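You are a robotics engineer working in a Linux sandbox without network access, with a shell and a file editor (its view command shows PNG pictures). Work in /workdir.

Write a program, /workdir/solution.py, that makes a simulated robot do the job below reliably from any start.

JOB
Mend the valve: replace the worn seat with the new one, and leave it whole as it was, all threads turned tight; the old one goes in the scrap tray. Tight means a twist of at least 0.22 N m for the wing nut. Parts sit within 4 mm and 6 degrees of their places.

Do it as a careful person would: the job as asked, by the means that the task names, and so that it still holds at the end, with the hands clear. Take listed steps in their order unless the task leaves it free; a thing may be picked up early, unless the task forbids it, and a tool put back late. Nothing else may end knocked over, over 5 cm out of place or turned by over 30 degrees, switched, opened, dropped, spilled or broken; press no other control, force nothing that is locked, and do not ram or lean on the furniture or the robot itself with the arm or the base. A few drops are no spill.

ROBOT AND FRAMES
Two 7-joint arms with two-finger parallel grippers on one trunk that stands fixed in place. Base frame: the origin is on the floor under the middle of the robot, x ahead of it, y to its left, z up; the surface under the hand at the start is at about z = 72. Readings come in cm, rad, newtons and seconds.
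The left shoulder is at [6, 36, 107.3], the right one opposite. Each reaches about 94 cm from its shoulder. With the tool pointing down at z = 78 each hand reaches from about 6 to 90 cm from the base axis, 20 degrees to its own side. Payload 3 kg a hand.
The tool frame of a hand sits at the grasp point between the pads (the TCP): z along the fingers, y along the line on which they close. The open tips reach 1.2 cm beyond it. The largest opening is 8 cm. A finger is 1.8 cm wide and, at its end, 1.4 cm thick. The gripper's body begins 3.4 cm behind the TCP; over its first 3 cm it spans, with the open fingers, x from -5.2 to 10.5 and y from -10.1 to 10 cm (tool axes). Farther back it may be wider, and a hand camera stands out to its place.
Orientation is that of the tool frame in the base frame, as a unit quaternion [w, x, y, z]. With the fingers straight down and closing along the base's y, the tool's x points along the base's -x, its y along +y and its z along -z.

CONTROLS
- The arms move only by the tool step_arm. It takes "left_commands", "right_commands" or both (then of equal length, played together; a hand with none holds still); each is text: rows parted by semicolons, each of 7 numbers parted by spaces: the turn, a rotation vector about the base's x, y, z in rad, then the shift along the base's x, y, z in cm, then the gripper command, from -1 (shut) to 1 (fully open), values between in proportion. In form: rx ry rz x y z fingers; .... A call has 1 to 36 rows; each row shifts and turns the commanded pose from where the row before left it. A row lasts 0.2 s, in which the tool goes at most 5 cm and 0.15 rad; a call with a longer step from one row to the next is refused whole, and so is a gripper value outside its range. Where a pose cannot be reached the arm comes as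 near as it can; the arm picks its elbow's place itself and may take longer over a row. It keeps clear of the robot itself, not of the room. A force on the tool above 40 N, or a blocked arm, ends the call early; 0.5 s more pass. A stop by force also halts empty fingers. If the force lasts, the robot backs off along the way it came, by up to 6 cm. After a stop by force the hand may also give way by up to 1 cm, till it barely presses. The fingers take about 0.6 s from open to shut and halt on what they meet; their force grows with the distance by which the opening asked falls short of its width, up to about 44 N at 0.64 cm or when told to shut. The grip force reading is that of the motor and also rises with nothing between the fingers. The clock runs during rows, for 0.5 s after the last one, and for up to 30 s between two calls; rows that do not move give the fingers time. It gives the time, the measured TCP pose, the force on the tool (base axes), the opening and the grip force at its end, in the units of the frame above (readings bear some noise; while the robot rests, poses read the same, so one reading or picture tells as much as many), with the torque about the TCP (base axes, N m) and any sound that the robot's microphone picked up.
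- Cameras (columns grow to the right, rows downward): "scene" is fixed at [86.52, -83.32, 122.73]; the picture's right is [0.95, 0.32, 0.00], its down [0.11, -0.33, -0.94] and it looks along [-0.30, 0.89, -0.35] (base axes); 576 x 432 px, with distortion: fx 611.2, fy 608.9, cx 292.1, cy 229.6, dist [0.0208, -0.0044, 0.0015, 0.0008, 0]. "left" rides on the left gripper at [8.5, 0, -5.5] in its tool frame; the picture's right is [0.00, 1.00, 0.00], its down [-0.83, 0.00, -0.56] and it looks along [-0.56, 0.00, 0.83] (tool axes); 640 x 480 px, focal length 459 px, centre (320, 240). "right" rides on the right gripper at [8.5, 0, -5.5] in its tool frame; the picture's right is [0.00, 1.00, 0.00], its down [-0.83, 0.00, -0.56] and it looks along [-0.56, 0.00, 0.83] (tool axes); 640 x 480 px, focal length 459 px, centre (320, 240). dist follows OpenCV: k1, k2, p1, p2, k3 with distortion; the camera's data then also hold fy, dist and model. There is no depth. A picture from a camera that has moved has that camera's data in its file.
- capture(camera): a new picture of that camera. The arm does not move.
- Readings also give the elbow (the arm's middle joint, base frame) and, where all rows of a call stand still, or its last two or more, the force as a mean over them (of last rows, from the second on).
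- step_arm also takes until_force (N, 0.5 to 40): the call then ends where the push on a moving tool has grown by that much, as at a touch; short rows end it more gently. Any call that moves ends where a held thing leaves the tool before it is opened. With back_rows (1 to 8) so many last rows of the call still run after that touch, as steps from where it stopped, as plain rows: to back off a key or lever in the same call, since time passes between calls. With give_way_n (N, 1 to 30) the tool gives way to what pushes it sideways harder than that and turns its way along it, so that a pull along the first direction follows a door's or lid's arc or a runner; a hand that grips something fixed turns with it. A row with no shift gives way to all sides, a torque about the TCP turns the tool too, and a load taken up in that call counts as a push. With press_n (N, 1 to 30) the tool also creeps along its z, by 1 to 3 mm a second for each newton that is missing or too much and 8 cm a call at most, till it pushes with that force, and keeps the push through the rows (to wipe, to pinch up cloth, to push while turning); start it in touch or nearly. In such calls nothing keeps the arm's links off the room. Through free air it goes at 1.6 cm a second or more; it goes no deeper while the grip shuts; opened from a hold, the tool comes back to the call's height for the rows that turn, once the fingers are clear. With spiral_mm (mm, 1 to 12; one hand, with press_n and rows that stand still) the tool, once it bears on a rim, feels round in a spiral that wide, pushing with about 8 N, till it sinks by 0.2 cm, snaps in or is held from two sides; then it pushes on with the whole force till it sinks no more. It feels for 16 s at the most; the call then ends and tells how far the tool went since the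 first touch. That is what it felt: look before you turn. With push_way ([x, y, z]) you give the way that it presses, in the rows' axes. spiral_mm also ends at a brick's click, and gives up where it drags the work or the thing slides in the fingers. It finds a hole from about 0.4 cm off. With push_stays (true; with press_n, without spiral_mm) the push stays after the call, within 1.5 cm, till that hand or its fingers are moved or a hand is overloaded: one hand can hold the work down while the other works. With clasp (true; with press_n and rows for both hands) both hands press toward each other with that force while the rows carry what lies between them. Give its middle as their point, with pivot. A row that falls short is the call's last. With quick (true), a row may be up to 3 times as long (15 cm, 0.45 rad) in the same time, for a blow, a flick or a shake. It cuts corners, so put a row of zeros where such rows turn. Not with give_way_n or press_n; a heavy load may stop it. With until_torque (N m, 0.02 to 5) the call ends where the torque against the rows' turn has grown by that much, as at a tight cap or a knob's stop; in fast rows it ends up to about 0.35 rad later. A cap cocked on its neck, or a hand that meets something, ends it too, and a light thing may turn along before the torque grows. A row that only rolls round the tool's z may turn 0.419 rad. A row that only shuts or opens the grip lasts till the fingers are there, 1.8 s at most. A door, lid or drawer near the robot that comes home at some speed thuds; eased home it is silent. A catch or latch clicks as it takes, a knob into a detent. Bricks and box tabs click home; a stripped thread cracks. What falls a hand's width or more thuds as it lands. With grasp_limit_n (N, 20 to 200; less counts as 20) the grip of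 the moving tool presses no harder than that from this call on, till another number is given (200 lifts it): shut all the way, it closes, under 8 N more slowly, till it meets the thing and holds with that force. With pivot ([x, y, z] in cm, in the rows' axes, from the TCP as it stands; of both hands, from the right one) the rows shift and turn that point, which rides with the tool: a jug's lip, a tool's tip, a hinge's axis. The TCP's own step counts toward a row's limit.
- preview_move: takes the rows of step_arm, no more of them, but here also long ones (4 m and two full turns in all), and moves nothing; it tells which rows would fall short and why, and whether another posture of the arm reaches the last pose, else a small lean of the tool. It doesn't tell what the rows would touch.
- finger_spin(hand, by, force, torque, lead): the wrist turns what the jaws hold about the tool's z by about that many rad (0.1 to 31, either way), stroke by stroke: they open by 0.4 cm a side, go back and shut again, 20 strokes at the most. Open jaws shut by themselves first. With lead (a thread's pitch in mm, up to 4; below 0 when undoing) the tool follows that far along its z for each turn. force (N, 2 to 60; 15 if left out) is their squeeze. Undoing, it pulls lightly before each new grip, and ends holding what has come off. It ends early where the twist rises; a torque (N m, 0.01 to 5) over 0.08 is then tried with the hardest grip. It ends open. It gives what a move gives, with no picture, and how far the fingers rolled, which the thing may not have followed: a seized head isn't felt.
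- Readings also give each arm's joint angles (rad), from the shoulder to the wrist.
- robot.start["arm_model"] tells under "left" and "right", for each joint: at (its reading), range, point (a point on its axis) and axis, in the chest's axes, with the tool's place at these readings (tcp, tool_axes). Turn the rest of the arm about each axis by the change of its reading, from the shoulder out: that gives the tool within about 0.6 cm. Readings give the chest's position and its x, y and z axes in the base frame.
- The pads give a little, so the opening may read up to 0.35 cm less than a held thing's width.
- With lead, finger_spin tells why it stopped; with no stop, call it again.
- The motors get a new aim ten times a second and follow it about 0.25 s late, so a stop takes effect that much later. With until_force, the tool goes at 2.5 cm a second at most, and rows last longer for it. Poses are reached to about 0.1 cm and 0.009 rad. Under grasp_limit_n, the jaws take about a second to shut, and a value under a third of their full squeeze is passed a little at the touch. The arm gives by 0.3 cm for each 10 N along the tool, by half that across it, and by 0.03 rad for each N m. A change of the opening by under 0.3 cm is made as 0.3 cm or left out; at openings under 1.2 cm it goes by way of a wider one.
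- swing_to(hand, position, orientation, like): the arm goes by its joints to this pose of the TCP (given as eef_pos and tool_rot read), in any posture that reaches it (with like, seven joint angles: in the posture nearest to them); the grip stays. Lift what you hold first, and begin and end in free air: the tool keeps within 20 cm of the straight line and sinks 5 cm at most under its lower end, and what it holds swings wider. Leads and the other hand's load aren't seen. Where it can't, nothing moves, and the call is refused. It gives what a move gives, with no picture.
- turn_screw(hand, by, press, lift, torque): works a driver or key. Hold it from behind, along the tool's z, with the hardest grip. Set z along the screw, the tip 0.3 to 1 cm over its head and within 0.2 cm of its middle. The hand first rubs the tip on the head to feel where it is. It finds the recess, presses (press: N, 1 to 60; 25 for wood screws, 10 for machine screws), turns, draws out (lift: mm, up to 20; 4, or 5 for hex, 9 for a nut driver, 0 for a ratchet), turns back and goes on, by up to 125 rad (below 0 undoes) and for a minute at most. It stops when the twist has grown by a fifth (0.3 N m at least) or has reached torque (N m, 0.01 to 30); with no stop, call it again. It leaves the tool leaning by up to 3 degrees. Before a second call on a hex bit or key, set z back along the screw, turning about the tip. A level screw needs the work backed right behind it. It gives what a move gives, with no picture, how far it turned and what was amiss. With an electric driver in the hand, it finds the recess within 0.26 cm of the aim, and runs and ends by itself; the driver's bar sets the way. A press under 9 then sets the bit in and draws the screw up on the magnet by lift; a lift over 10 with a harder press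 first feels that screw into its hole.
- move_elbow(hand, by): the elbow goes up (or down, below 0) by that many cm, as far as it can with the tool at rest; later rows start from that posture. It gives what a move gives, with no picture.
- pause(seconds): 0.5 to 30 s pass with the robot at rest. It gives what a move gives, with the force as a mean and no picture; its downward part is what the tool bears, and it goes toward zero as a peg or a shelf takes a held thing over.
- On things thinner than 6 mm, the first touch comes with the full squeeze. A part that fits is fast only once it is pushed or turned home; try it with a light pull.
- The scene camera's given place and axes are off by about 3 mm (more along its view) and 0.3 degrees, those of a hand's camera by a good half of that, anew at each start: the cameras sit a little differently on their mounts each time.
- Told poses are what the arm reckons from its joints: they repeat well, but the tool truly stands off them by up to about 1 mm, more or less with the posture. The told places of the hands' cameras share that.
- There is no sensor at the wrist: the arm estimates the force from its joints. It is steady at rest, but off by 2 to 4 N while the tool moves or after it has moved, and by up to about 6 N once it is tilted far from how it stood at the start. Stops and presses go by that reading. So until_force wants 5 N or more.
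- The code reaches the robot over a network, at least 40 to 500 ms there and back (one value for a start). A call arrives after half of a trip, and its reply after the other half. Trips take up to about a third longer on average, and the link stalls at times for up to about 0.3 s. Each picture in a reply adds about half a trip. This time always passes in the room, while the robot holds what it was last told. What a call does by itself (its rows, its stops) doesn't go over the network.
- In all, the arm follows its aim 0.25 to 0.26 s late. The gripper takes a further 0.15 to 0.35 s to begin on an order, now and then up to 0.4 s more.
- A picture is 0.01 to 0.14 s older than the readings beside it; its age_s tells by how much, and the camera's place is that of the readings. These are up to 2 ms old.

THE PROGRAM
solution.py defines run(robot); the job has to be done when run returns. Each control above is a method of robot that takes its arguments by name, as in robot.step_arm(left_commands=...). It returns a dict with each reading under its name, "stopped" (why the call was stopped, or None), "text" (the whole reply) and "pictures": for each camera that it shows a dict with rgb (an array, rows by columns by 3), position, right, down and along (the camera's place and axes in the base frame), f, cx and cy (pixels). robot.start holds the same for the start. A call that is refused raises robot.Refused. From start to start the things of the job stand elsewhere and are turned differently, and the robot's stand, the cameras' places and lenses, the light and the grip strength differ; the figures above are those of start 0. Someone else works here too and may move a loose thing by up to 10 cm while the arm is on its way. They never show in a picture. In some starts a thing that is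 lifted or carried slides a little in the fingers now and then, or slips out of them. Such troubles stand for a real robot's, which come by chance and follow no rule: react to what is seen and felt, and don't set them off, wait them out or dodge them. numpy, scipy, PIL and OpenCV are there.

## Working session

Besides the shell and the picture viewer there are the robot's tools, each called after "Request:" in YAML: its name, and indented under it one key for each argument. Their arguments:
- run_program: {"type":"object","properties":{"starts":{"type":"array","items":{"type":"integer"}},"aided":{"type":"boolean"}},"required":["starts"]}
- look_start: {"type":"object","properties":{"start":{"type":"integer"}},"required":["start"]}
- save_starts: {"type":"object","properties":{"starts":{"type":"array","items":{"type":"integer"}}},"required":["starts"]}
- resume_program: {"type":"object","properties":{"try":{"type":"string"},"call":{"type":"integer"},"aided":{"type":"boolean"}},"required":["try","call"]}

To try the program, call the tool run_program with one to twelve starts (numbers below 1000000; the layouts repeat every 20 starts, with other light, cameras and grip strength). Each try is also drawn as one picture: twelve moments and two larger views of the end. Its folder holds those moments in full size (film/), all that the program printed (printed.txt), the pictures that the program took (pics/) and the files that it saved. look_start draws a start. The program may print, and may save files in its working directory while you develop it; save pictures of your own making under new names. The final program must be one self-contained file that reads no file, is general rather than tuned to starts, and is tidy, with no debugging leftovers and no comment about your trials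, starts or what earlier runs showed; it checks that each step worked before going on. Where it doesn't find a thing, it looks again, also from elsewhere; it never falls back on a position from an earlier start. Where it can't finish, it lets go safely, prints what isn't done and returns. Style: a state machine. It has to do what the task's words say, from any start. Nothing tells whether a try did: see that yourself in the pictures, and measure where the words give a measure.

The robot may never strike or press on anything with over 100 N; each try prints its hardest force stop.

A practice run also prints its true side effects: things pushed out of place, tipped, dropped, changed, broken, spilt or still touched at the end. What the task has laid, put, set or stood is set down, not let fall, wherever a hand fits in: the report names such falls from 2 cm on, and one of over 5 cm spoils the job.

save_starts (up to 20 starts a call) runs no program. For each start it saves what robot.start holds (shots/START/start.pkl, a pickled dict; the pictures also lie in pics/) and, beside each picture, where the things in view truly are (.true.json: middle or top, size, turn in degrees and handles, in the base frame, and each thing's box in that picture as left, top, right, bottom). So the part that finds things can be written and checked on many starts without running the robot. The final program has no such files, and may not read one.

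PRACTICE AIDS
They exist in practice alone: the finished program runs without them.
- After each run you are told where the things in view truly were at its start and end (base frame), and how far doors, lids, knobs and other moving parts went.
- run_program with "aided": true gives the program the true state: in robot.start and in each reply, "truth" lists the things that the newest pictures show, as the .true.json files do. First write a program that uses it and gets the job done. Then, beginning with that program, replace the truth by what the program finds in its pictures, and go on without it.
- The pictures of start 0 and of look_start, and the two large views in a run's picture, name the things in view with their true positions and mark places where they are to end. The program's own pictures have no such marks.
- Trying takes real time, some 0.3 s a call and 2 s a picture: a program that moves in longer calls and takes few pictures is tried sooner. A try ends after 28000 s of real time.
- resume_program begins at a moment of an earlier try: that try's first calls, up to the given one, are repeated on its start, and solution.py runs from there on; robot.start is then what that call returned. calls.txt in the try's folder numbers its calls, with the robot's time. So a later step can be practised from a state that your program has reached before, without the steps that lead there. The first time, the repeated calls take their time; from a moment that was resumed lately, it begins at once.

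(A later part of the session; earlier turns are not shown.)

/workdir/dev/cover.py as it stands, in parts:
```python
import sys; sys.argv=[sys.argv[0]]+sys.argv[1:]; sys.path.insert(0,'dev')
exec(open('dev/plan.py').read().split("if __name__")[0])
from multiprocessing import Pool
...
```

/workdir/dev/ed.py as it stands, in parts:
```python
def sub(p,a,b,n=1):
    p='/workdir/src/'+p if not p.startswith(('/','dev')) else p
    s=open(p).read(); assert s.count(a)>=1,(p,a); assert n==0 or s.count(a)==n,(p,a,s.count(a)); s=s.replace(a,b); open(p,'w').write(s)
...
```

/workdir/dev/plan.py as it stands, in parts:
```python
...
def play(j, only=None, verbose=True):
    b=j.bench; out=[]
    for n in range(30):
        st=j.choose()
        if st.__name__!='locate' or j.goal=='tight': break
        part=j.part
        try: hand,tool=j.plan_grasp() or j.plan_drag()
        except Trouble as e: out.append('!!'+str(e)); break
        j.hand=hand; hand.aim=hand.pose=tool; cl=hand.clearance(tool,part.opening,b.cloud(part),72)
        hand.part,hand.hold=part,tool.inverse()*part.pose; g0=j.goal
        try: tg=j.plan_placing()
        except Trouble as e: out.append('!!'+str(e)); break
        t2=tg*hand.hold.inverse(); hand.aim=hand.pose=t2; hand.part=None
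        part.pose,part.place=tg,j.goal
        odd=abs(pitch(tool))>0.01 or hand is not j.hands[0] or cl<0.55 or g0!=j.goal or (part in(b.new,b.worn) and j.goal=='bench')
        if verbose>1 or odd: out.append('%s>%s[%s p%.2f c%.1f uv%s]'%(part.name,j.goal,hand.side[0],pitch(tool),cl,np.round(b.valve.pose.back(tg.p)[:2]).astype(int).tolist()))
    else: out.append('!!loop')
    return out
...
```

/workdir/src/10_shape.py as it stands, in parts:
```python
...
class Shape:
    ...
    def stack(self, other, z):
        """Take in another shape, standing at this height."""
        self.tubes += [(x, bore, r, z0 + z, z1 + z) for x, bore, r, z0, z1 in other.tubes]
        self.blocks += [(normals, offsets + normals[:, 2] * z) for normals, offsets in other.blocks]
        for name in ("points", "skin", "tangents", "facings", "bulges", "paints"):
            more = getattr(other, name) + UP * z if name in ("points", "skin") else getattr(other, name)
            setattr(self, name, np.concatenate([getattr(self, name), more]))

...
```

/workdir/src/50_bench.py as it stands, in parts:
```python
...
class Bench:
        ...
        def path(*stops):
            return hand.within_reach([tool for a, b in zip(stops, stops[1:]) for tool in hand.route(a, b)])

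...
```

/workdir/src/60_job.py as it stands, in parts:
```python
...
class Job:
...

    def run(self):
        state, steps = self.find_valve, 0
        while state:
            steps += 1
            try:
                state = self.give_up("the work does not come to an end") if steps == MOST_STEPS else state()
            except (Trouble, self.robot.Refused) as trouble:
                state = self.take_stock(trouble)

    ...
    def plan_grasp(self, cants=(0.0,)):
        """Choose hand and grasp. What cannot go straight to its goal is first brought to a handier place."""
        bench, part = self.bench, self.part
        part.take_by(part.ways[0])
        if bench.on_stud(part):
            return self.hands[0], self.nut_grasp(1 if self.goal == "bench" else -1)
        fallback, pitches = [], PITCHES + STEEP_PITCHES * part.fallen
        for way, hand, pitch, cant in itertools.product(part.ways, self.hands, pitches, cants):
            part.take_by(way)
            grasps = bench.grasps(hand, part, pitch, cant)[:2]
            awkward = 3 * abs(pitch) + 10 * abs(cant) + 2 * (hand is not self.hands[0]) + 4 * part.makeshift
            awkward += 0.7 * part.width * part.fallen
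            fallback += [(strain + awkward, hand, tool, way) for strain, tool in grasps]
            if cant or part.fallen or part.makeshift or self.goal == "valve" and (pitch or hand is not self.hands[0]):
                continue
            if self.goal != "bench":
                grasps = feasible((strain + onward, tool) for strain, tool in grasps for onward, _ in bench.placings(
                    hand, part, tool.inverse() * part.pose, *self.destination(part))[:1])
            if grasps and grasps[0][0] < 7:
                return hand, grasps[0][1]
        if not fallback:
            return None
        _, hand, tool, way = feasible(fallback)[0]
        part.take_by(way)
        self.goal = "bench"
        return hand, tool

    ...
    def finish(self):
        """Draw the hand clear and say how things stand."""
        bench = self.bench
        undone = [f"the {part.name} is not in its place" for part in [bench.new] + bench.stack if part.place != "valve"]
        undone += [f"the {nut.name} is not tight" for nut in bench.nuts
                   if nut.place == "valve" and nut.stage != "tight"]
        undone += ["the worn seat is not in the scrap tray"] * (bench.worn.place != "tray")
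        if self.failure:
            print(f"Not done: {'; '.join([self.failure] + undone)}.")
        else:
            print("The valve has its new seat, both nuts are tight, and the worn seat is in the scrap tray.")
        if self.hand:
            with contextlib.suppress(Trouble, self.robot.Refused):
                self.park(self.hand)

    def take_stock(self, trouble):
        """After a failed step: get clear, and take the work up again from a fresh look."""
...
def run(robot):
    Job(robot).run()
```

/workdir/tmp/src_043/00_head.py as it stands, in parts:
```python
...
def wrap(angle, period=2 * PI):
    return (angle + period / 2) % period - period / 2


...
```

View /workdir/runs/044_start82/film.png

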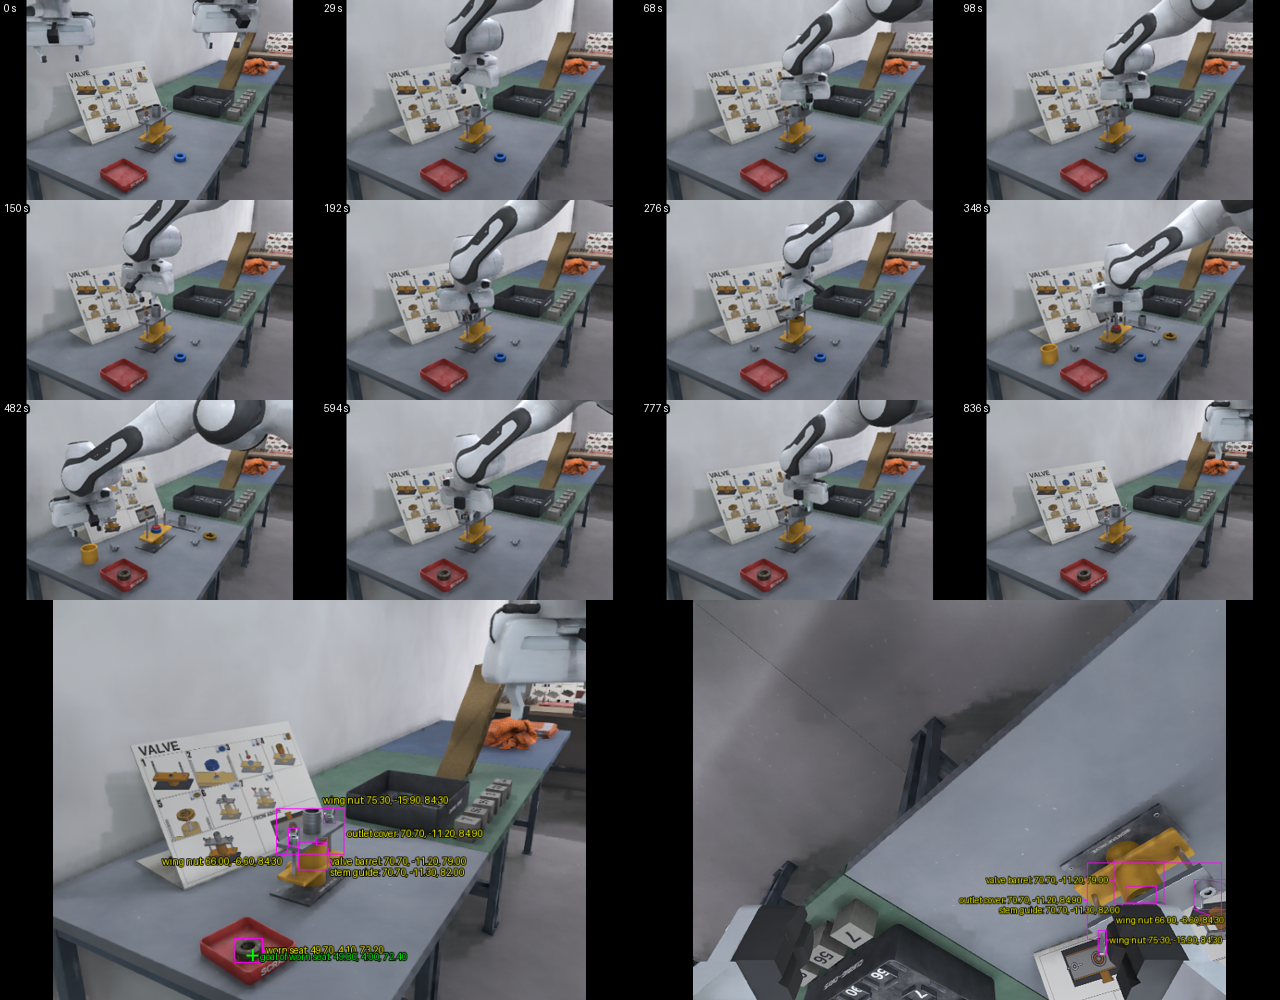

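```bash
cd /workdir; grep -B14 -A3 "^Trouble" runs/044_start73/trace.txt | cut -c1-150; echo ....; grep -n "poppet" runs/044_start82/trace.txt | grep -v "==" | cut -c1-150; echo ....; grep -B8 -A22 "^Trouble" runs/044_start87/trace.txt | cut -c1-150
```

```text
== c174 t377 release worn seat tray
      c175 t378 r n2  p[56.12,5.36,73.93] err[0.03,-0.03,0.02] roll0.31 w5.50 F[1,-1,1] M-0.06
      c176 t380 r n5 f15 p[56.11,5.36,75.89] err[0.02,-0.03,-0.02] roll0.31 w5.50 F[0,0,1] M-0.26
      c177 t381 r n2  p[56.08,5.37,80.86] err[-0.01,-0.02,-0.05] roll0.31 w5.50 F[0,0,0] M0.00
    sight c178 worn seat 0.74 [56.16,5.41,72.56] yaw-45 tilt0.0 d[-0.04,-0.11,0.01] 
    sight c178 scrap tray 0.74 [56.29,5.46,72.15] yaw135 tilt0.0 d[-0.0,-0.01,-0.0] 
== c178 t381 choose worn seat tray
== c178 t381 locate new seat valve
      c179 t384 r n12  p[69.7,-17.62,80.62] err[-0.01,0.08,0.05] roll-0.16 w5.50 F[0,1,1] M-0.17
    sight c180 new seat 0.90 [69.88,-17.68,72.17] yaw-0 tilt0.0 d[0.18,0.02,0.01] 
      c181 t385 r n1  p[69.9,-17.7,80.59] err[0.02,-0.02,0.0] roll-0.16 w5.50 F[0,0,1] M-0.10
== c181 t385 grasp new seat valve
      c182 t389 r n15 f8 p[69.89,-17.69,73.57] err[0.01,-0.01,-0.02] roll-0.16 w5.50 F[0,-1,2] M-0.01
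      c183 t390 r n2  p[69.89,-17.69,73.58] err[0.01,-0.01,-0.01] roll-0.16 w0.00 F[0,-1,2] M-0.01
Trouble: the fingers did not get the new seat.
== c183 t390 back_off new seat valve
      c184 t392 r n2  p[69.89,-17.69,73.58] err[0.01,-0.01,-0.01] roll-0.16 w5.54 F[0,-1,2] M-0.01
      c185 t394 r n5 f15 p[69.89,-17.73,75.52] err[0.01,-0.05,-0.07] roll-0.16 w5.54 F[1,0,1] M0.06
....
201:    sight c152 poppet 0.88 [70.77,-11.33,77.33] yaw-45 tilt0.2 d[0.03,-0.06,0.0] 
210:    hold c158 poppet 0.79 [-0.13,-0.0,4.59] d[-0.16,-0.0,0.04] rot[0.2,-0.7,-0.0] 
219:    sight c164 poppet 0.85 [72.56,2.5,72.04] yaw-45 tilt0.0 d[0.09,-0.02,0.01] 
270:    sight c197 poppet 0.01 [70.88,3.58,72.04] yaw-45 tilt0.0 d[-1.67,1.07,0.0] 
271:Trouble: the poppet is not where it was.
283:Found: poppet bench [80.09,-3.02,72.03] yaw-45 tilt0.0 uvz[0.8,12.4,0.0] cpu1 [80.1,-3.0,75.2] 
287:    sight c206 poppet 0.79 [79.97,-3.08,72.03] yaw-45 tilt0.0 d[-0.12,-0.06,-0.0] 
296:    hold c212 poppet 0.72 [0.91,-0.05,4.64] d[-0.04,-0.05,0.01] rot[-0.0,-0.6,-0.1] 
305:    sight c218 poppet 0.84 [72.52,2.54,72.04] yaw-45 tilt0.0 d[0.05,0.02,0.01] 
309:    sight c220 poppet 0.86 [72.48,2.53,72.04] yaw-45 tilt0.0 d[-0.04,-0.01,0.0] 
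318:    hold c226 poppet 0.72 [0.01,-0.09,4.5] d[-0.05,-0.09,-0.04] rot[0.2,-0.4,-0.9] 
329:    sight c235 poppet 0.87 [70.7,-11.27,77.33] yaw-45 tilt0.4 d[-0.07,0.08,0.0] 
....
      c168 t360 r n15 f8 p[74.23,-7.63,77.88] err[0.08,-0.0,-0.09] roll1.84 w5.54 F[2,0,0] M-0.05
      c169 t362 r n2  p[74.23,-7.64,77.88] err[0.08,-0.01,-0.09] roll1.84 w4.09 F[2,0,0] M-0.06
== c169 t362 lift worn seat tray
      c170 t364 r n6 f30 p[74.18,-7.59,80.43] err[0.03,0.04,-0.04] roll1.84 w4.09 F[-1,2,1] M-0.20
== c170 t364 carry worn seat tray
      c171 t367 r n12  p[59.32,11.68,82.77] err[0.12,-0.04,0.0] roll1.29 w4.09 F[1,1,2] M-0.06
    hold c172 worn seat 0.72 [-0.05,-0.06,1.29] d[0.03,-0.06,-0.04] rot[-0.1,0.4,0.9] 
    sight c172 scrap tray 0.88 [58.96,11.87,72.06] yaw123 tilt0.0 d[-0.18,0.13,0.02] 
Trouble: the worn seat sits so in the fingers that the hand lacks room there.
== c172 t367 back_off worn seat tray
      c173 t369 r n7 f20 p[59.24,11.73,85.77] err[-0.02,0.03,0.0] roll1.29 w4.09 F[0,3,1] M-0.27
== c173 t369 carry worn seat tray
      c174 t370 r n2  p[58.98,11.91,82.76] err[-0.01,0.11,0.01] roll1.29 w4.09 F[0,2,2] M-0.11
    hold c175 worn seat 0.73 [-0.05,-0.04,1.28] d[0.0,0.02,-0.01] rot[-0.1,-0.1,-0.2] 
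    sight c175 scrap tray 0.89 [58.97,11.83,72.07] yaw123 tilt0.0 d[0.01,-0.04,0.01] 
      c176 t371 r n1  p[58.98,11.78,82.77] err[-0.01,-0.04,0.03] roll1.30 w4.09 F[0,1,0] M-0.21
== c176 t371 set_down worn seat tray
      c177 t377 r n50 f6 p[59.05,11.84,73.79] err[0.06,0.03,0.0] roll1.31 w4.09 F[2,2,3] M-0.12 STOP
== c177 t377 release worn seat tray
      c178 t378 r n2  p[59.05,11.83,73.79] err[0.06,0.02,0.0] roll1.31 w5.49 F[2,2,2] M-0.12
      c179 t380 r n5 f15 p[59.0,11.86,75.78] err[0.01,0.05,-0.01] roll1.30 w5.49 F[2,3,1] M-0.22
      c180 t381 r n2  p[58.99,11.8,80.83] err[-0.0,-0.01,0.04] roll1.31 w5.49 F[2,1,3] M0.08
    sight c181 worn seat 0.75 [59.05,11.86,72.46] yaw-57 tilt0.0 d[0.03,-0.04,0.0] 
    sight c181 scrap tray 0.87 [58.99,11.82,72.07] yaw123 tilt0.0 d[0.02,-0.02,-0.0] 
== c181 t381 choose worn seat tray
== c181 t381 locate new seat valve
      c182 t391 r n21  p[40.02,-36.04,110.02] err[0.01,-0.04,-0.02] roll-0.79 w5.49 F[1,2,2] M-0.16
      c183 t397 l n25  p[84.01,2.68,81.76] err[-0.04,-0.17,0.05] roll-1.61 w8.01 F[3,0,0] M0.02 pitch-0.50 joints[0.3,1.2,0.2,1.0,-0.7,0.7,-2.1] j7rol
    sight c184 new seat 0.92 [84.96,-1.59,72.0] yaw0 tilt0.0 d[-0.13,0.15,-0.03] 
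      c185 t398 l n1  p[83.93,2.93,81.67] err[0.01,-0.07,-0.0] roll-1.62 w8.01 F[3,0,1] M0.07 pitch-0.50 joints[0.3,1.2,0.2,1.0,-0.7,0.6,-2.1] j7roll-
== c185 t398 drag new seat nearer
```

```bash
cd /workdir; awk '/^== .* locate barrel/{p=1} /^== .* locate (poppet|stem)/{p=0} p' runs/044_start79/trace.txt | grep -v " n[125] " | cut -c1-150
```

```text
== c140 t322 locate barrel bench
      c141 t325 r n8  p[70.55,-11.3,88.15] err[-0.01,-0.11,-0.01] roll0.61 w6.89 F[0,0,1] M0.01
    sight c142 barrel 0.73 [70.58,-11.14,76.57] yaw-45 tilt0.2 d[0.02,0.04,0.01] 
== c143 t326 grasp barrel bench
      c144 t330 r n15 f8 p[70.63,-11.09,81.14] err[0.05,0.05,-0.03] roll0.61 w6.89 F[1,2,1] M0.05
== c145 t332 lift barrel bench
      c146 t334 r n10 f30 p[70.62,-11.17,85.54] err[0.04,-0.03,-0.07] roll0.61 w5.47 F[1,2,0] M-0.07
== c146 t334 carry barrel bench
      c147 t337 r n8  p[68.12,2.61,83.49] err[0.08,0.02,-0.11] roll0.42 w5.47 F[0,2,-2] M0.05
    hold c148 barrel 0.85 [-0.01,0.08,4.52] d[-0.02,0.08,-0.02] rot[-0.1,-0.4,0.0] 
    clutter 0
== c149 t338 set_down barrel bench
      c150 t343 r n45 f6 p[68.1,2.65,76.65] err[-0.0,0.03,0.0] roll0.41 w5.47 F[0,2,2] M0.10 STOP
== c150 t343 release barrel bench
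    sight c154 barrel 0.85 [68.05,2.53,72.08] yaw-45 tilt0.0 d[0.01,-0.07,0.02] 
== c154 t347 choose barrel bench
== c216 t452 locate barrel valve
      c217 t456 r n12  p[67.97,2.63,83.65] err[-0.08,0.1,-0.03] roll-0.61 w6.94 F[2,0,2] M0.12
    sight c218 barrel 0.82 [68.07,2.53,72.08] yaw-45 tilt0.0 d[0.02,-0.01,0.0] 
== c219 t457 grasp barrel valve
      c220 t461 r n15 f8 p[68.04,2.57,76.6] err[-0.03,0.04,-0.08] roll-0.60 w6.94 F[0,0,2] M0.15
== c221 t463 lift barrel valve
      c222 t464 r n6 f30 p[68.08,2.52,79.19] err[0.01,-0.01,0.01] roll-0.60 w5.58 F[1,0,0] M0.03
== c222 t464 carry barrel valve
      c223 t467 r n10  p[70.59,-11.2,88.11] err[0.03,-0.01,0.03] roll-0.94 w5.58 F[0,2,1] M0.10
    hold c224 barrel 0.79 [0.05,-0.01,4.56] d[0.07,-0.01,0.04] rot[0.4,0.2,-0.1] 
== c225 t468 fit barrel valve
      c226 t470 r n8 f8 p[70.59,-11.11,84.26] err[-0.02,0.08,-0.06] roll-0.93 w5.58 F[0,0,0] M0.12
      c227 t474 r n17 f6 p[70.61,-11.22,81.12] err[0.0,-0.04,0.0] roll-0.94 w5.58 F[0,-1,1] M0.07 STOP
== c229 t477 release barrel valve
    sight c233 barrel 0.80 [70.52,-11.2,76.57] yaw-75 tilt0.1 d[-0.0,0.01,0.02] 
== c233 t481 choose barrel valve
```

```bash
cd /workdir; cp -r src tmp/src_044; python3 - <<'EOF'
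import sys; sys.path.insert(0,'dev')
from ed import *
sub('dev/plan.py','''        part.pose,part.place=tg,j.goal
''','''        part.pose,part.place=tg,j.goal
        if j.goal=='valve' and part in b.stack[:4] and abs(wrap(tg.yaw-b.valve.pose.yaw))>0.01: out.append('SPUN %s %.0f'%(part.name,math.degrees(wrap(tg.yaw-b.valve.pose.yaw))))
''')
EOF
export OMP_NUM_THREADS=1; python3 dev/plan.py 1 > tmp/a.txt 2>&1; sed -i 's/grasps = bench.grasps(hand, part, pitch, cant)\[:2\]/grasps = bench.grasps(hand, part, pitch, cant)[:8]/' src/60_job.py; python3 dev/plan.py 1 > tmp/b.txt 2>&1; paste -d'|' <(cut -c1-90 tmp/a.txt) <(cut -c1-90 tmp/b.txt)
```

```text
0 2s |0 4s 
1 2s |1 4s 
2 2s |2 4s 
3 2s |3 3s 
4 3s SPUN barrel -40 SPUN stem guide 90|4 4s 
5 3s |5 4s 
6 2s |6 3s 
7 9s new seat>nearer[l p-0.50 c1.6 uv[0, 0]]|7 11s new seat>nearer[l p-0.50 c1.6 uv[0, 0]]
8 3s new seat>valve[r p-0.00 c0.5 uv[0, 0]] SPUN barrel -20|8 3s new seat>valve[r p-0.00 c0.5 uv[0, 0]]
9 3s |9 4s 
10 3s |10 4s 
11 2s |11 4s 
12 2s |12 3s 
13 2s |13 3s 
14 2s |14 3s 
15 3s new seat>bench[r p-0.20 c0.6 uv[25, -19]] SPUN barrel -20|15 4s new seat>bench[r p-0.20 c0.6 uv[25, -19]]
16 3s |16 4s 
17 2s |17 4s 
18 2s |18 3s 
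19 3s |19 4s 
```

```bash
cd /workdir; python3 - <<'EOF'
import sys; sys.path.insert(0,'dev')
from ed import *
sub('60_job.py','''    def run(self):
        state, steps''','''    def run(self):
        """Go from state to state. A failed check, a refused call and a sum that breaks down are all met alike."""
        state, steps''')
sub('60_job.py','''            except (Trouble, self.robot.Refused) as trouble:''','''            except Exception as trouble:''')
sub('60_job.py','''contextlib.suppress(Trouble, self.robot.Refused)''','''contextlib.suppress(Exception)''')
EOF
./build.sh final; awk 'length>120' solution.py | wc -l; grep -n "open(\|import\|print(" solution.py; sed -n '/^class Job/,/finding things/p' solution.py; md5sum solution.py
```

```text
2137 solution.py
0
7:import collections
8:import contextlib
9:import itertools
10:import math
12:import cv2
13:import numpy as np
14:from scipy import ndimage
15:from scipy.spatial.transform import Rotation
2084:            print(f"Not done: {'; '.join([self.failure] + undone)}.")
2086:            print("The valve has its new seat, both nuts are tight, and the worn seat is in the scrap tray.")
2093:        print(f"Trouble: {trouble}.")
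class Job:
    """The state machine. Each state is a method that does one step, checks it, and returns the next state."""

    def __init__(self, robot):
        self.robot = robot
        self.hands = [Hand(robot, side) for side in ("right", "left")]
        self.bench = Bench()
        self.hand = self.part = self.goal = self.tool = self.target = self.shift = None
        self.close_shots = self.failure = None
        self.felt_height = self.recheck = False
        self.detours = 0
        self.troubles = collections.Counter()

    def run(self):
        """Go from state to state. A failed check, a refused call and a sum that breaks down are all met alike."""
        state, steps = self.find_valve, 0
        while state:
            steps += 1
            try:
                state = self.give_up("the work does not come to an end") if steps == MOST_STEPS else state()
            except Exception as trouble:
                state = self.take_stock(trouble)

    # ---- finding things
b0da3ee6cf6b69d43a2ebe73217164fa  solution.py
```

```bash
cd /workdir; python3 - <<'EOF'
import sys; sys.path.insert(0,'dev')
from ed import *
sub('60_job.py','''"""Go from state to state. A failed check, a refused call and a sum that breaks down are all met alike."""''','''"""Go from state to state. A failed check, a refused call or a fit that breaks down leads to take_stock."""''')
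EOF
./build.sh final; grep -h "^      ! " runs/044_start*/trace.txt | sed 's/^ *! [0-9]* //' | sed 's/[0-9.]\+/N/g' | sort | uniq -c | sort -rn | cut -c1-200 | head; md5sum solution.py
```

```text
2137 solution.py
     49 ['stopped in row N (right hand): the torque grew by the amount asked; the commanded pose is now the measured one']
      1 ['stopped in row N (right hand): the held thing left the tool; the commanded pose is now the measured one']
666f54300233f79f365434eeefc91310  solution.py
```

Request:
run_program:
  starts: [103,104,105,106,107,108,109,110,111,115,118,119]

```text
start 103: the program ran to its end; ended at 841 s after 371 calls; force stops 0; side effects: none; picture: runs/045_start103/film.png
truly, at the start (base frame, cm): new seat middle [61.5, 6.1, 72.8], turned 32.0 degrees; valve barrel middle [70.6, -4.2, 79.0], turned -45.0 degrees; stem guide middle [70.6, -4.2, 82.0], turned -45.0 degrees; outlet cover middle [70.6, -4.2, 84.9], turned -45.0 degrees; wing nut middle [66.0, 0.5, 84.3], turned -45.0 degrees; wing nut middle [75.3, -8.8, 84.3], turned -45.0 degrees; scrap top [52.7, 14.4, 72.4], turned -25.0 degrees; scrap tray middle [52.7, 14.4, 73.2], turned -25.0 degrees; leaflet middle [80.1, 17.9, 85.3], turned -50.0 degrees
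truly, at the end (base frame, cm): new seat middle [70.7, -4.2, 77.3], turned 46.0 degrees; valve barrel middle [70.7, -4.2, 79.0], turned -46.0 degrees; stem guide middle [70.7, -4.2, 82.0], turned -46.0 degrees; outlet cover middle [70.6, -4.1, 84.9], turned -45.0 degrees; wing nut middle [66.0, 0.5, 84.3], turned 140.0 degrees; wing nut middle [75.3, -8.8, 84.3], turned 128.0 degrees; worn seat middle [52.7, 14.7, 73.2], turned -35.0 degrees; scrap top [52.7, 14.4, 72.4], turned -25.0 degrees; scrap tray middle [52.7, 14.4, 73.2], turned -25.0 degrees
The valve has its new seat, both nuts are tight, and the worn seat is in the scrap tray.

start 104: the program ran to its end; ended at 911 s after 369 calls; force stops 0; side effects: none; picture: runs/045_start104/film.png
truly, at the start (base frame, cm): new seat middle [64.1, -26.7, 72.8], turned 23.0 degrees; valve barrel middle [70.6, -18.3, 79.0], turned -45.0 degrees; stem guide middle [70.6, -18.3, 82.0], turned -45.0 degrees; outlet cover middle [70.6, -18.3, 84.9], turned -45.0 degrees; wing nut middle [66.0, -13.6, 84.3], turned -45.0 degrees; wing nut middle [75.3, -23.0, 84.3], turned -45.0 degrees; scrap top [55.5, -5.6, 72.4], turned -31.0 degrees; scrap tray middle [55.5, -5.6, 73.2], turned -31.0 degrees
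truly, at the end (base frame, cm): valve barrel middle [70.6, -18.3, 79.0], turned -45.0 degrees; stem guide middle [70.6, -18.4, 82.0], turned -48.0 degrees; outlet cover middle [70.6, -18.4, 84.9], turned -45.0 degrees; wing nut middle [66.0, -13.6, 84.3], turned 152.0 degrees; wing nut middle [75.3, -23.0, 84.3], turned -61.0 degrees; worn seat middle [55.4, -5.7, 73.2], turned -19.0 degrees; scrap top [55.5, -5.6, 72.4], turned -31.0 degrees
The valve has its new seat, both nuts are tight, and the worn seat is in the scrap tray.

start 105: the program ran to its end; ended at 851 s after 368 calls; force stops 0; side effects: none; picture: runs/045_start105/film.png
truly, at the start (base frame, cm): new seat middle [78.3, -13.6, 72.8], turned -173.0 degrees; valve barrel middle [67.1, -7.7, 79.0], turned -45.0 degrees; stem guide middle [67.1, -7.7, 82.0], turned -45.0 degrees; outlet cover middle [67.1, -7.7, 84.9], turned -45.0 degrees; wing nut middle [62.4, -3.0, 84.3], turned -45.0 degrees; wing nut middle [71.8, -12.4, 84.3], turned -45.0 degrees; leaflet middle [82.0, 12.2, 85.3], turned -49.0 degrees; test cube middle [80.8, -49.7, 74.5], turned -48.0 degrees
truly, at the end (base frame, cm): new seat middle [67.1, -7.7, 77.3], turned -169.0 degrees; valve barrel middle [67.1, -7.6, 79.0], turned -46.0 degrees; stem guide middle [67.2, -7.6, 82.0], turned -46.0 degrees; outlet cover middle [67.1, -7.7, 84.9], turned -45.0 degrees; wing nut middle [62.4, -3.0, 84.3], turned 156.0 degrees; wing nut middle [71.8, -12.4, 84.3], turned 139.0 degrees; worn seat middle [52.4, 4.6, 73.2], turned -8.0 degrees
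The valve has its new seat, both nuts are tight, and the worn seat is in the scrap tray.

start 106: the program ran to its end; ended at 862 s after 369 calls; force stops 0; side effects: none; picture: runs/045_start106/film.png
truly, at the start (base frame, cm): new seat middle [72.3, 6.4, 72.8], turned -169.0 degrees; valve barrel middle [70.6, -4.2, 79.0], turned -45.0 degrees; stem guide middle [70.6, -4.2, 82.0], turned -45.0 degrees; outlet cover middle [70.6, -4.2, 84.9], turned -45.0 degrees; wing nut middle [66.0, 0.5, 84.3], turned -45.0 degrees; wing nut middle [75.3, -8.8, 84.3], turned -45.0 degrees; scrap top [53.9, 0.3, 72.4], turned -83.0 degrees; test cube middle [84.4, -46.2, 74.5], turned -48.0 degrees; scrap tray middle [53.9, 0.3, 73.2], turned -83.0 degrees
truly, at the end (base frame, cm): new seat middle [70.7, -4.2, 77.3], turned -144.0 degrees; valve barrel middle [70.7, -4.1, 79.0], turned -42.0 degrees; stem guide middle [70.7, -4.2, 82.0], turned -43.0 degrees; outlet cover middle [70.6, -4.1, 84.9], turned -45.0 degrees; wing nut middle [66.0, 0.5, 84.3], turned -46.0 degrees; wing nut middle [75.3, -8.8, 84.3], turned -42.0 degrees; worn seat middle [53.8, 0.5, 73.2], turned -93.0 degrees; scrap top [53.9, 0.3, 72.4], turned -83.0 degrees
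The valve has its new seat, both nuts are tight, and the worn seat is in the scrap tray.

start 107: the program ran to its end; ended at 996 s after 455 calls; force stops 0; side effects: none; picture: runs/045_start107/film.png
truly, at the start (base frame, cm): new seat middle [84.9, -1.7, 72.8], turned -144.0 degrees; valve barrel middle [74.2, -7.7, 79.0], turned -45.0 degrees; stem guide middle [74.2, -7.7, 82.0], turned -45.0 degrees; outlet cover middle [74.2, -7.7, 84.9], turned -45.0 degrees; wing nut middle [69.5, -3.0, 84.3], turned -45.0 degrees; wing nut middle [78.8, -12.4, 84.3], turned -45.0 degrees; scrap top [59.0, 11.8, 72.4], turned -57.0 degrees; scrap tray middle [59.0, 11.8, 73.2], turned -57.0 degrees; leaflet middle [91.7, 15.2, 85.3], turned -45.0 degrees
truly, at the end (base frame, cm): new seat middle [74.2, -7.8, 77.3], turned -156.0 degrees; valve barrel middle [74.2, -7.8, 79.0], turned -47.0 degrees; stem guide middle [74.1, -7.8, 82.0], turned -47.0 degrees; outlet cover middle [74.2, -7.8, 84.9], turned -45.0 degrees; wing nut middle [69.5, -3.0, 84.3], turned 156.0 degrees; wing nut middle [78.8, -12.4, 84.3], turned 117.0 degrees; worn seat middle [59.0, 11.7, 73.2], turned -47.0 degrees; scrap top [59.0, 11.8, 72.4], turned -57.0 degrees
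Trouble: the second wing nut sits so in the fingers that the hand lacks room there.
Trouble: the fingers did not get the new seat.
Trouble: the second wing nut slipped out of the fingers.
The valve has its new seat, both nuts are tight, and the worn seat is in the scrap tray.

start 108: the program ran to its end; ended at 802 s after 388 calls; force stops 0; side effects: none; picture: runs/045_start108/film.png
truly, at the start (base frame, cm): new seat middle [70.7, -21.2, 72.8], turned -151.0 degrees; valve barrel middle [63.6, -11.2, 79.0], turned -45.0 degrees; stem guide middle [63.6, -11.2, 82.0], turned -45.0 degrees; outlet cover middle [63.6, -11.2, 84.9], turned -45.0 degrees; wing nut middle [58.9, -6.6, 84.3], turned -45.0 degrees; wing nut middle [68.2, -15.9, 84.3], turned -45.0 degrees; scrap top [48.7, -2.5, 72.4], turned -46.0 degrees; scrap tray middle [48.7, -2.5, 73.2], turned -46.0 degrees
truly, at the end (base frame, cm): new seat middle [63.7, -11.2, 77.3], turned -116.0 degrees; valve barrel middle [63.5, -11.2, 79.0], turned -45.0 degrees; stem guide middle [63.6, -11.2, 82.0], turned -43.0 degrees; outlet cover middle [63.6, -11.3, 84.9], turned -45.0 degrees; wing nut middle [58.9, -6.6, 84.3], turned 158.0 degrees; wing nut middle [68.2, -15.9, 84.3], turned 125.0 degrees; worn seat middle [48.4, -2.6, 73.2], turned -48.0 degrees; scrap top [48.7, -2.5, 72.4], turned -46.0 degrees
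Trouble: the second wing nut slipped out of the fingers.
The valve has its new seat, both nuts are tight, and the worn seat is in the scrap tray.

start 109: the program ran to its end; ended at 1034 s after 405 calls; force stops 0; side effects: none; picture: runs/045_start109/film.png
truly, at the start (base frame, cm): new seat middle [53.3, 49.3, 72.8], turned 66.0 degrees; valve barrel middle [62.9, 42.0, 79.0], turned 0.0 degrees; stem guide middle [62.9, 42.0, 82.0], turned 0.0 degrees; outlet cover middle [62.9, 42.0, 84.9], turned 0.0 degrees; wing nut middle [56.3, 42.0, 84.3], turned 0.0 degrees; wing nut middle [69.5, 42.0, 84.3], turned 0.0 degrees; scrap top [45.6, 29.6, 72.4], turned -34.0 degrees; scrap tray middle [45.6, 29.6, 73.2], turned -34.0 degrees
truly, at the end (base frame, cm): valve barrel middle [62.9, 41.9, 79.0], turned 0.0 degrees; stem guide middle [62.9, 42.0, 82.0], turned 2.0 degrees; outlet cover middle [63.0, 42.0, 84.9], turned 0.0 degrees; wing nut middle [56.3, 42.0, 84.3], turned 42.0 degrees; wing nut middle [69.5, 42.0, 84.3], turned -156.0 degrees; worn seat middle [45.6, 29.4, 73.2], turned -33.0 degrees; scrap top [45.6, 29.6, 72.4], turned -34.0 degrees; scrap tray middle [45.6, 29.6, 73.2], turned -34.0 degrees
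Trouble: the new seat slipped out of the fingers.
Trouble: the stem guide is not where it was.
The valve has its new seat, both nuts are tight, and the worn seat is in the scrap tray.

start 110: the program ran to its end; ended at 1026 s after 387 calls; force stops 0; side effects: none; picture: runs/045_start110/film.png
truly, at the start (base frame, cm): new seat middle [70.3, -23.0, 72.8], turned 147.0 degrees; valve barrel middle [70.6, -4.2, 79.0], turned -45.0 degrees; stem guide middle [70.6, -4.2, 82.0], turned -45.0 degrees; outlet cover middle [70.6, -4.2, 84.9], turned -45.0 degrees; wing nut middle [66.0, 0.5, 84.3], turned -45.0 degrees; wing nut middle [75.3, -8.8, 84.3], turned -45.0 degrees; scrap top [56.6, 4.9, 72.4], turned -175.0 degrees; scrap tray middle [56.6, 4.9, 73.2], turned -175.0 degrees
truly, at the end (base frame, cm): valve barrel middle [70.6, -4.2, 79.0], turned -45.0 degrees; stem guide middle [70.6, -4.2, 82.0], turned -47.0 degrees; outlet cover middle [70.6, -4.2, 84.9], turned -45.0 degrees; wing nut middle [66.0, 0.5, 84.3], turned 146.0 degrees; wing nut middle [75.3, -8.8, 84.3], turned 110.0 degrees; worn seat middle [56.5, 4.8, 73.2], turned 116.0 degrees; scrap top [56.6, 4.9, 72.4], turned -175.0 degrees
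Trouble: the worn seat sits so in the fingers that the hand lacks room there.
The valve has its new seat, both nuts are tight, and the worn seat is in the scrap tray.

start 111: the program ran to its end; ended at 981 s after 367 calls; force stops 0; side effects: none; picture: runs/045_start111/film.png
truly, at the start (base frame, cm): new seat middle [65.3, -26.3, 72.8], turned -110.0 degrees; valve barrel middle [70.6, -11.2, 79.0], turned -45.0 degrees; stem guide middle [70.6, -11.2, 82.0], turned -45.0 degrees; outlet cover middle [70.6, -11.2, 84.9], turned -45.0 degrees; wing nut middle [66.0, -6.6, 84.3], turned -45.0 degrees; wing nut middle [75.3, -15.9, 84.3], turned -45.0 degrees; scrap top [63.2, 16.8, 72.4], turned -46.0 degrees; scrap tray middle [63.2, 16.8, 73.2], turned -46.0 degrees
truly, at the end (base frame, cm): valve barrel middle [70.6, -11.2, 79.0], turned -45.0 degrees; stem guide middle [70.7, -11.2, 82.0], turned -46.0 degrees; outlet cover middle [70.6, -11.2, 84.9], turned -45.0 degrees; wing nut middle [66.0, -6.6, 84.3], turned 152.0 degrees; wing nut middle [75.3, -15.9, 84.3], turned -54.0 degrees; scrap top [63.2, 16.8, 72.4], turned -46.0 degrees
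The valve has its new seat, both nuts are tight, and the worn seat is in the scrap tray.

start 115: the program ran to its end; ended at 850 s after 382 calls; force stops 0; side effects: none; picture: runs/045_start115/film.png
truly, at the start (base frame, cm): new seat middle [75.0, -15.4, 72.8], turned -28.0 degrees; valve barrel middle [67.1, -7.7, 79.0], turned -45.0 degrees; stem guide middle [67.1, -7.7, 82.0], turned -45.0 degrees; outlet cover middle [67.1, -7.7, 84.9], turned -45.0 degrees; wing nut middle [62.4, -3.0, 84.3], turned -45.0 degrees; wing nut middle [71.8, -12.4, 84.3], turned -45.0 degrees; scrap top [51.4, -0.3, 72.4], turned -44.0 degrees; leaflet middle [84.7, 13.5, 85.3], turned -43.0 degrees
truly, at the end (base frame, cm): new seat middle [67.1, -7.7, 77.3], turned 6.0 degrees; valve barrel middle [67.0, -7.7, 79.0], turned -46.0 degrees; stem guide middle [67.0, -7.6, 82.0], turned -44.0 degrees; outlet cover middle [67.1, -7.7, 84.9], turned -45.0 degrees; wing nut middle [62.4, -3.0, 84.3], turned -19.0 degrees; wing nut middle [71.8, -12.4, 84.3], turned 126.0 degrees; worn seat middle [51.3, -0.2, 73.2], turned -34.0 degrees; scrap top [51.4, -0.3, 72.4], turned -44.0 degrees
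The valve has its new seat, both nuts are tight, and the worn seat is in the scrap tray.

start 118: the program ran to its end; ended at 1065 s after 404 calls; force stops 0; side effects: none; picture: runs/045_start118/film.png
truly, at the start (base frame, cm): new seat middle [79.0, -18.5, 72.8], turned -109.0 degrees; valve barrel middle [70.6, -4.2, 79.0], turned -45.0 degrees; stem guide middle [70.6, -4.2, 82.0], turned -45.0 degrees; outlet cover middle [70.6, -4.2, 84.9], turned -45.0 degrees; wing nut middle [66.0, 0.5, 84.3], turned -45.0 degrees; wing nut middle [75.3, -8.8, 84.3], turned -45.0 degrees; scrap top [57.3, 11.4, 72.4], turned -80.0 degrees; leaflet middle [84.7, 17.7, 85.3], turned -32.0 degrees; scrap tray middle [57.3, 11.4, 73.2], turned -80.0 degrees
truly, at the end (base frame, cm): valve barrel middle [70.7, -4.1, 79.0], turned -48.0 degrees; stem guide middle [70.7, -4.1, 82.0], turned -46.0 degrees; outlet cover middle [70.7, -4.2, 84.9], turned -45.0 degrees; wing nut middle [66.0, 0.5, 84.3], turned 166.0 degrees; wing nut middle [75.3, -8.8, 84.3], turned 142.0 degrees; worn seat middle [57.2, 11.6, 73.2], turned -90.0 degrees; scrap top [57.3, 11.4, 72.4], turned -80.0 degrees
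Trouble: the second wing nut slipped out of the fingers.
The valve has its new seat, both nuts are tight, and the worn seat is in the scrap tray.

start 119: the program ran to its end; ended at 837 s after 381 calls; force stops 0; side effects: none; picture: runs/045_start119/film.png
truly, at the start (base frame, cm): new seat middle [78.9, -22.0, 72.8], turned 146.0 degrees; valve barrel middle [70.6, -11.2, 79.0], turned -45.0 degrees; stem guide middle [70.6, -11.2, 82.0], turned -45.0 degrees; outlet cover middle [70.6, -11.2, 84.9], turned -45.0 degrees; wing nut middle [66.0, -6.6, 84.3], turned -45.0 degrees; wing nut middle [75.3, -15.9, 84.3], turned -45.0 degrees; scrap top [53.6, 4.3, 72.4], turned -73.0 degrees; scrap tray middle [53.6, 4.3, 73.2], turned -73.0 degrees; leaflet middle [84.1, 9.9, 85.3], turned -45.0 degrees
truly, at the end (base frame, cm): new seat middle [70.6, -11.2, 77.3], turned 132.0 degrees; valve barrel middle [70.6, -11.2, 79.0], turned -45.0 degrees; stem guide middle [70.7, -11.2, 82.0], turned -47.0 degrees; outlet cover middle [70.7, -11.3, 84.9], turned -45.0 degrees; wing nut middle [66.0, -6.6, 84.3], turned 140.0 degrees; wing nut middle [75.3, -15.9, 84.3], turned 116.0 degrees; worn seat middle [53.5, 4.2, 73.2], turned -73.0 degrees; scrap top [53.6, 4.3, 72.4], turned -73.0 degrees
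Trouble: the poppet is not where it was.
The valve has its new seat, both nuts are tight, and the worn seat is in the scrap tray.
```

```bash
cd /workdir; ls runs/045_start111 runs/045_start111/pics | head -20; tail -22 runs/045_start111/calls.txt | cut -c1-200; cat runs/045_start111/pics/$(ls runs/045_start111/pics | grep json | tail -1) | head -c 600
```

```text
runs/045_start111:
calls.txt
film
film.png
pics
printed.txt
solution.py

runs/045_start111/pics:
000_left.json
000_left.png
000_right.json
000_right.png
000_scene.json
000_scene.png
004_right.json
004_right.png
006_right.json
006_right.png
009_right.json
346 928.7 s step_arm
347 930.4 s step_arm
348 932.4 s step_arm
349 933.9 s step_arm
350 937.0 s step_arm
351 937.5 s capture
352 939.5 s step_arm
353 943.5 s step_arm
354 945.4 s step_arm
355 947.9 s step_arm
356 954.7 s step_arm
357 956.0 s step_arm
358 957.8 s step_arm
359 959.8 s step_arm
360 961.3 s step_arm
361 965.2 s step_arm
362 965.6 s capture
363 969.2 s step_arm
364 969.9 s capture
365 974.6 s step_arm
366 975.1 s capture
367 980.7 s step_arm
{"position": [57.65, 19.49, 94.24], "right": [0.4527, 0.8917, 0.0012], "down": [0.8384, -0.4261, 0.3399], "along": [0.3037, -0.1528, -0.9405], "f": 459.1, "cx": 320.0, "cy": 240.0, "age_s": 0.053}
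```

```bash
cd /workdir; cat > dev/verify.py <<'EOF'
"""montage for final runs: seat in the valve, poppet on it, whole valve, tray"""
import sys, glob, json, cv2, numpy as np
V={3:(70.6,-4.2),4:(70.6,-18.3),5:(67.1,-7.7),6:(70.6,-4.2),7:(74.2,-7.7),8:(63.6,-11.2),9:(62.9,42.0),10:(70.6,-4.2),11:(70.6,-11.2),15:(67.1,-7.7),18:(70.6,-4.2),19:(70.6,-11.2),
   12:(70.6,-4.2),13:(70.6,-4.2),14:(70.6,-4.2),16:(63.6,-11.2),17:(67.1,-7.7),0:(67.1,-14.8),1:(70.6,-4.2),2:(70.6,-11.2)}
def crop(f,p,half):
    c=json.load(open(f[:-3]+'json')); d=np.array(p)-c['position']; z=d@c['along']
    if z<5: return None
    u,v=c['cx']+c['f']*(d@c['right'])/z, c['cy']+c['f']*(d@c['down'])/z; r=half*c['f']/z
    if not(30<u<610 and 30<v<450): return None
    M=np.array([[80/r,0,80-u*80/r],[0,80/r,80-v*80/r]]); return cv2.warpAffine(cv2.imread(f),M,(160,160))
rows=[]
for d in sorted(glob.glob('runs/%s_start*'%sys.argv[1])):
    s=int(d.split('start')[1]); v=V[s%20]; fs=[f for f in sorted(glob.glob(d+'/pics/*.png')) if '/000_' not in f]
    seat=pop=np.zeros((160,160,3),np.uint8)
    for f in fs:
        im=crop(f,(*v,78),4)
        if im is None: continue
        h=cv2.cvtColor(im[40:120,40:120],cv2.COLOR_BGR2HSV); blue=((abs(h[...,0]-108.)<15)&(h[...,1]>110)).mean(); red=(((h[...,0]<6)|(h[...,0]>170))&(h[...,1]>90)).mean()
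        if blue>0.3 and red<0.02 and not pop.any(): seat=im
        if blue>0.04 and red>0.1 and not pop.any(): pop=im
    last=cv2.imread(fs[-1])[60:380,160:480]
    row=np.hstack([seat,pop,crop(fs[-2],(*v,83),9),cv2.resize(last,(160,160))]); cv2.putText(row,str(s),(2,16),0,0.6,(0,255,255),2); rows.append(row)
rows+=[rows[0]*0]*(len(rows)%2)
cv2.imwrite('tmp/m.jpg',np.vstack([np.hstack(rows[i:i+2]) for i in range(0,len(rows),2)]))
EOF
python3 dev/verify.py 045
```

```text
(no output)
```

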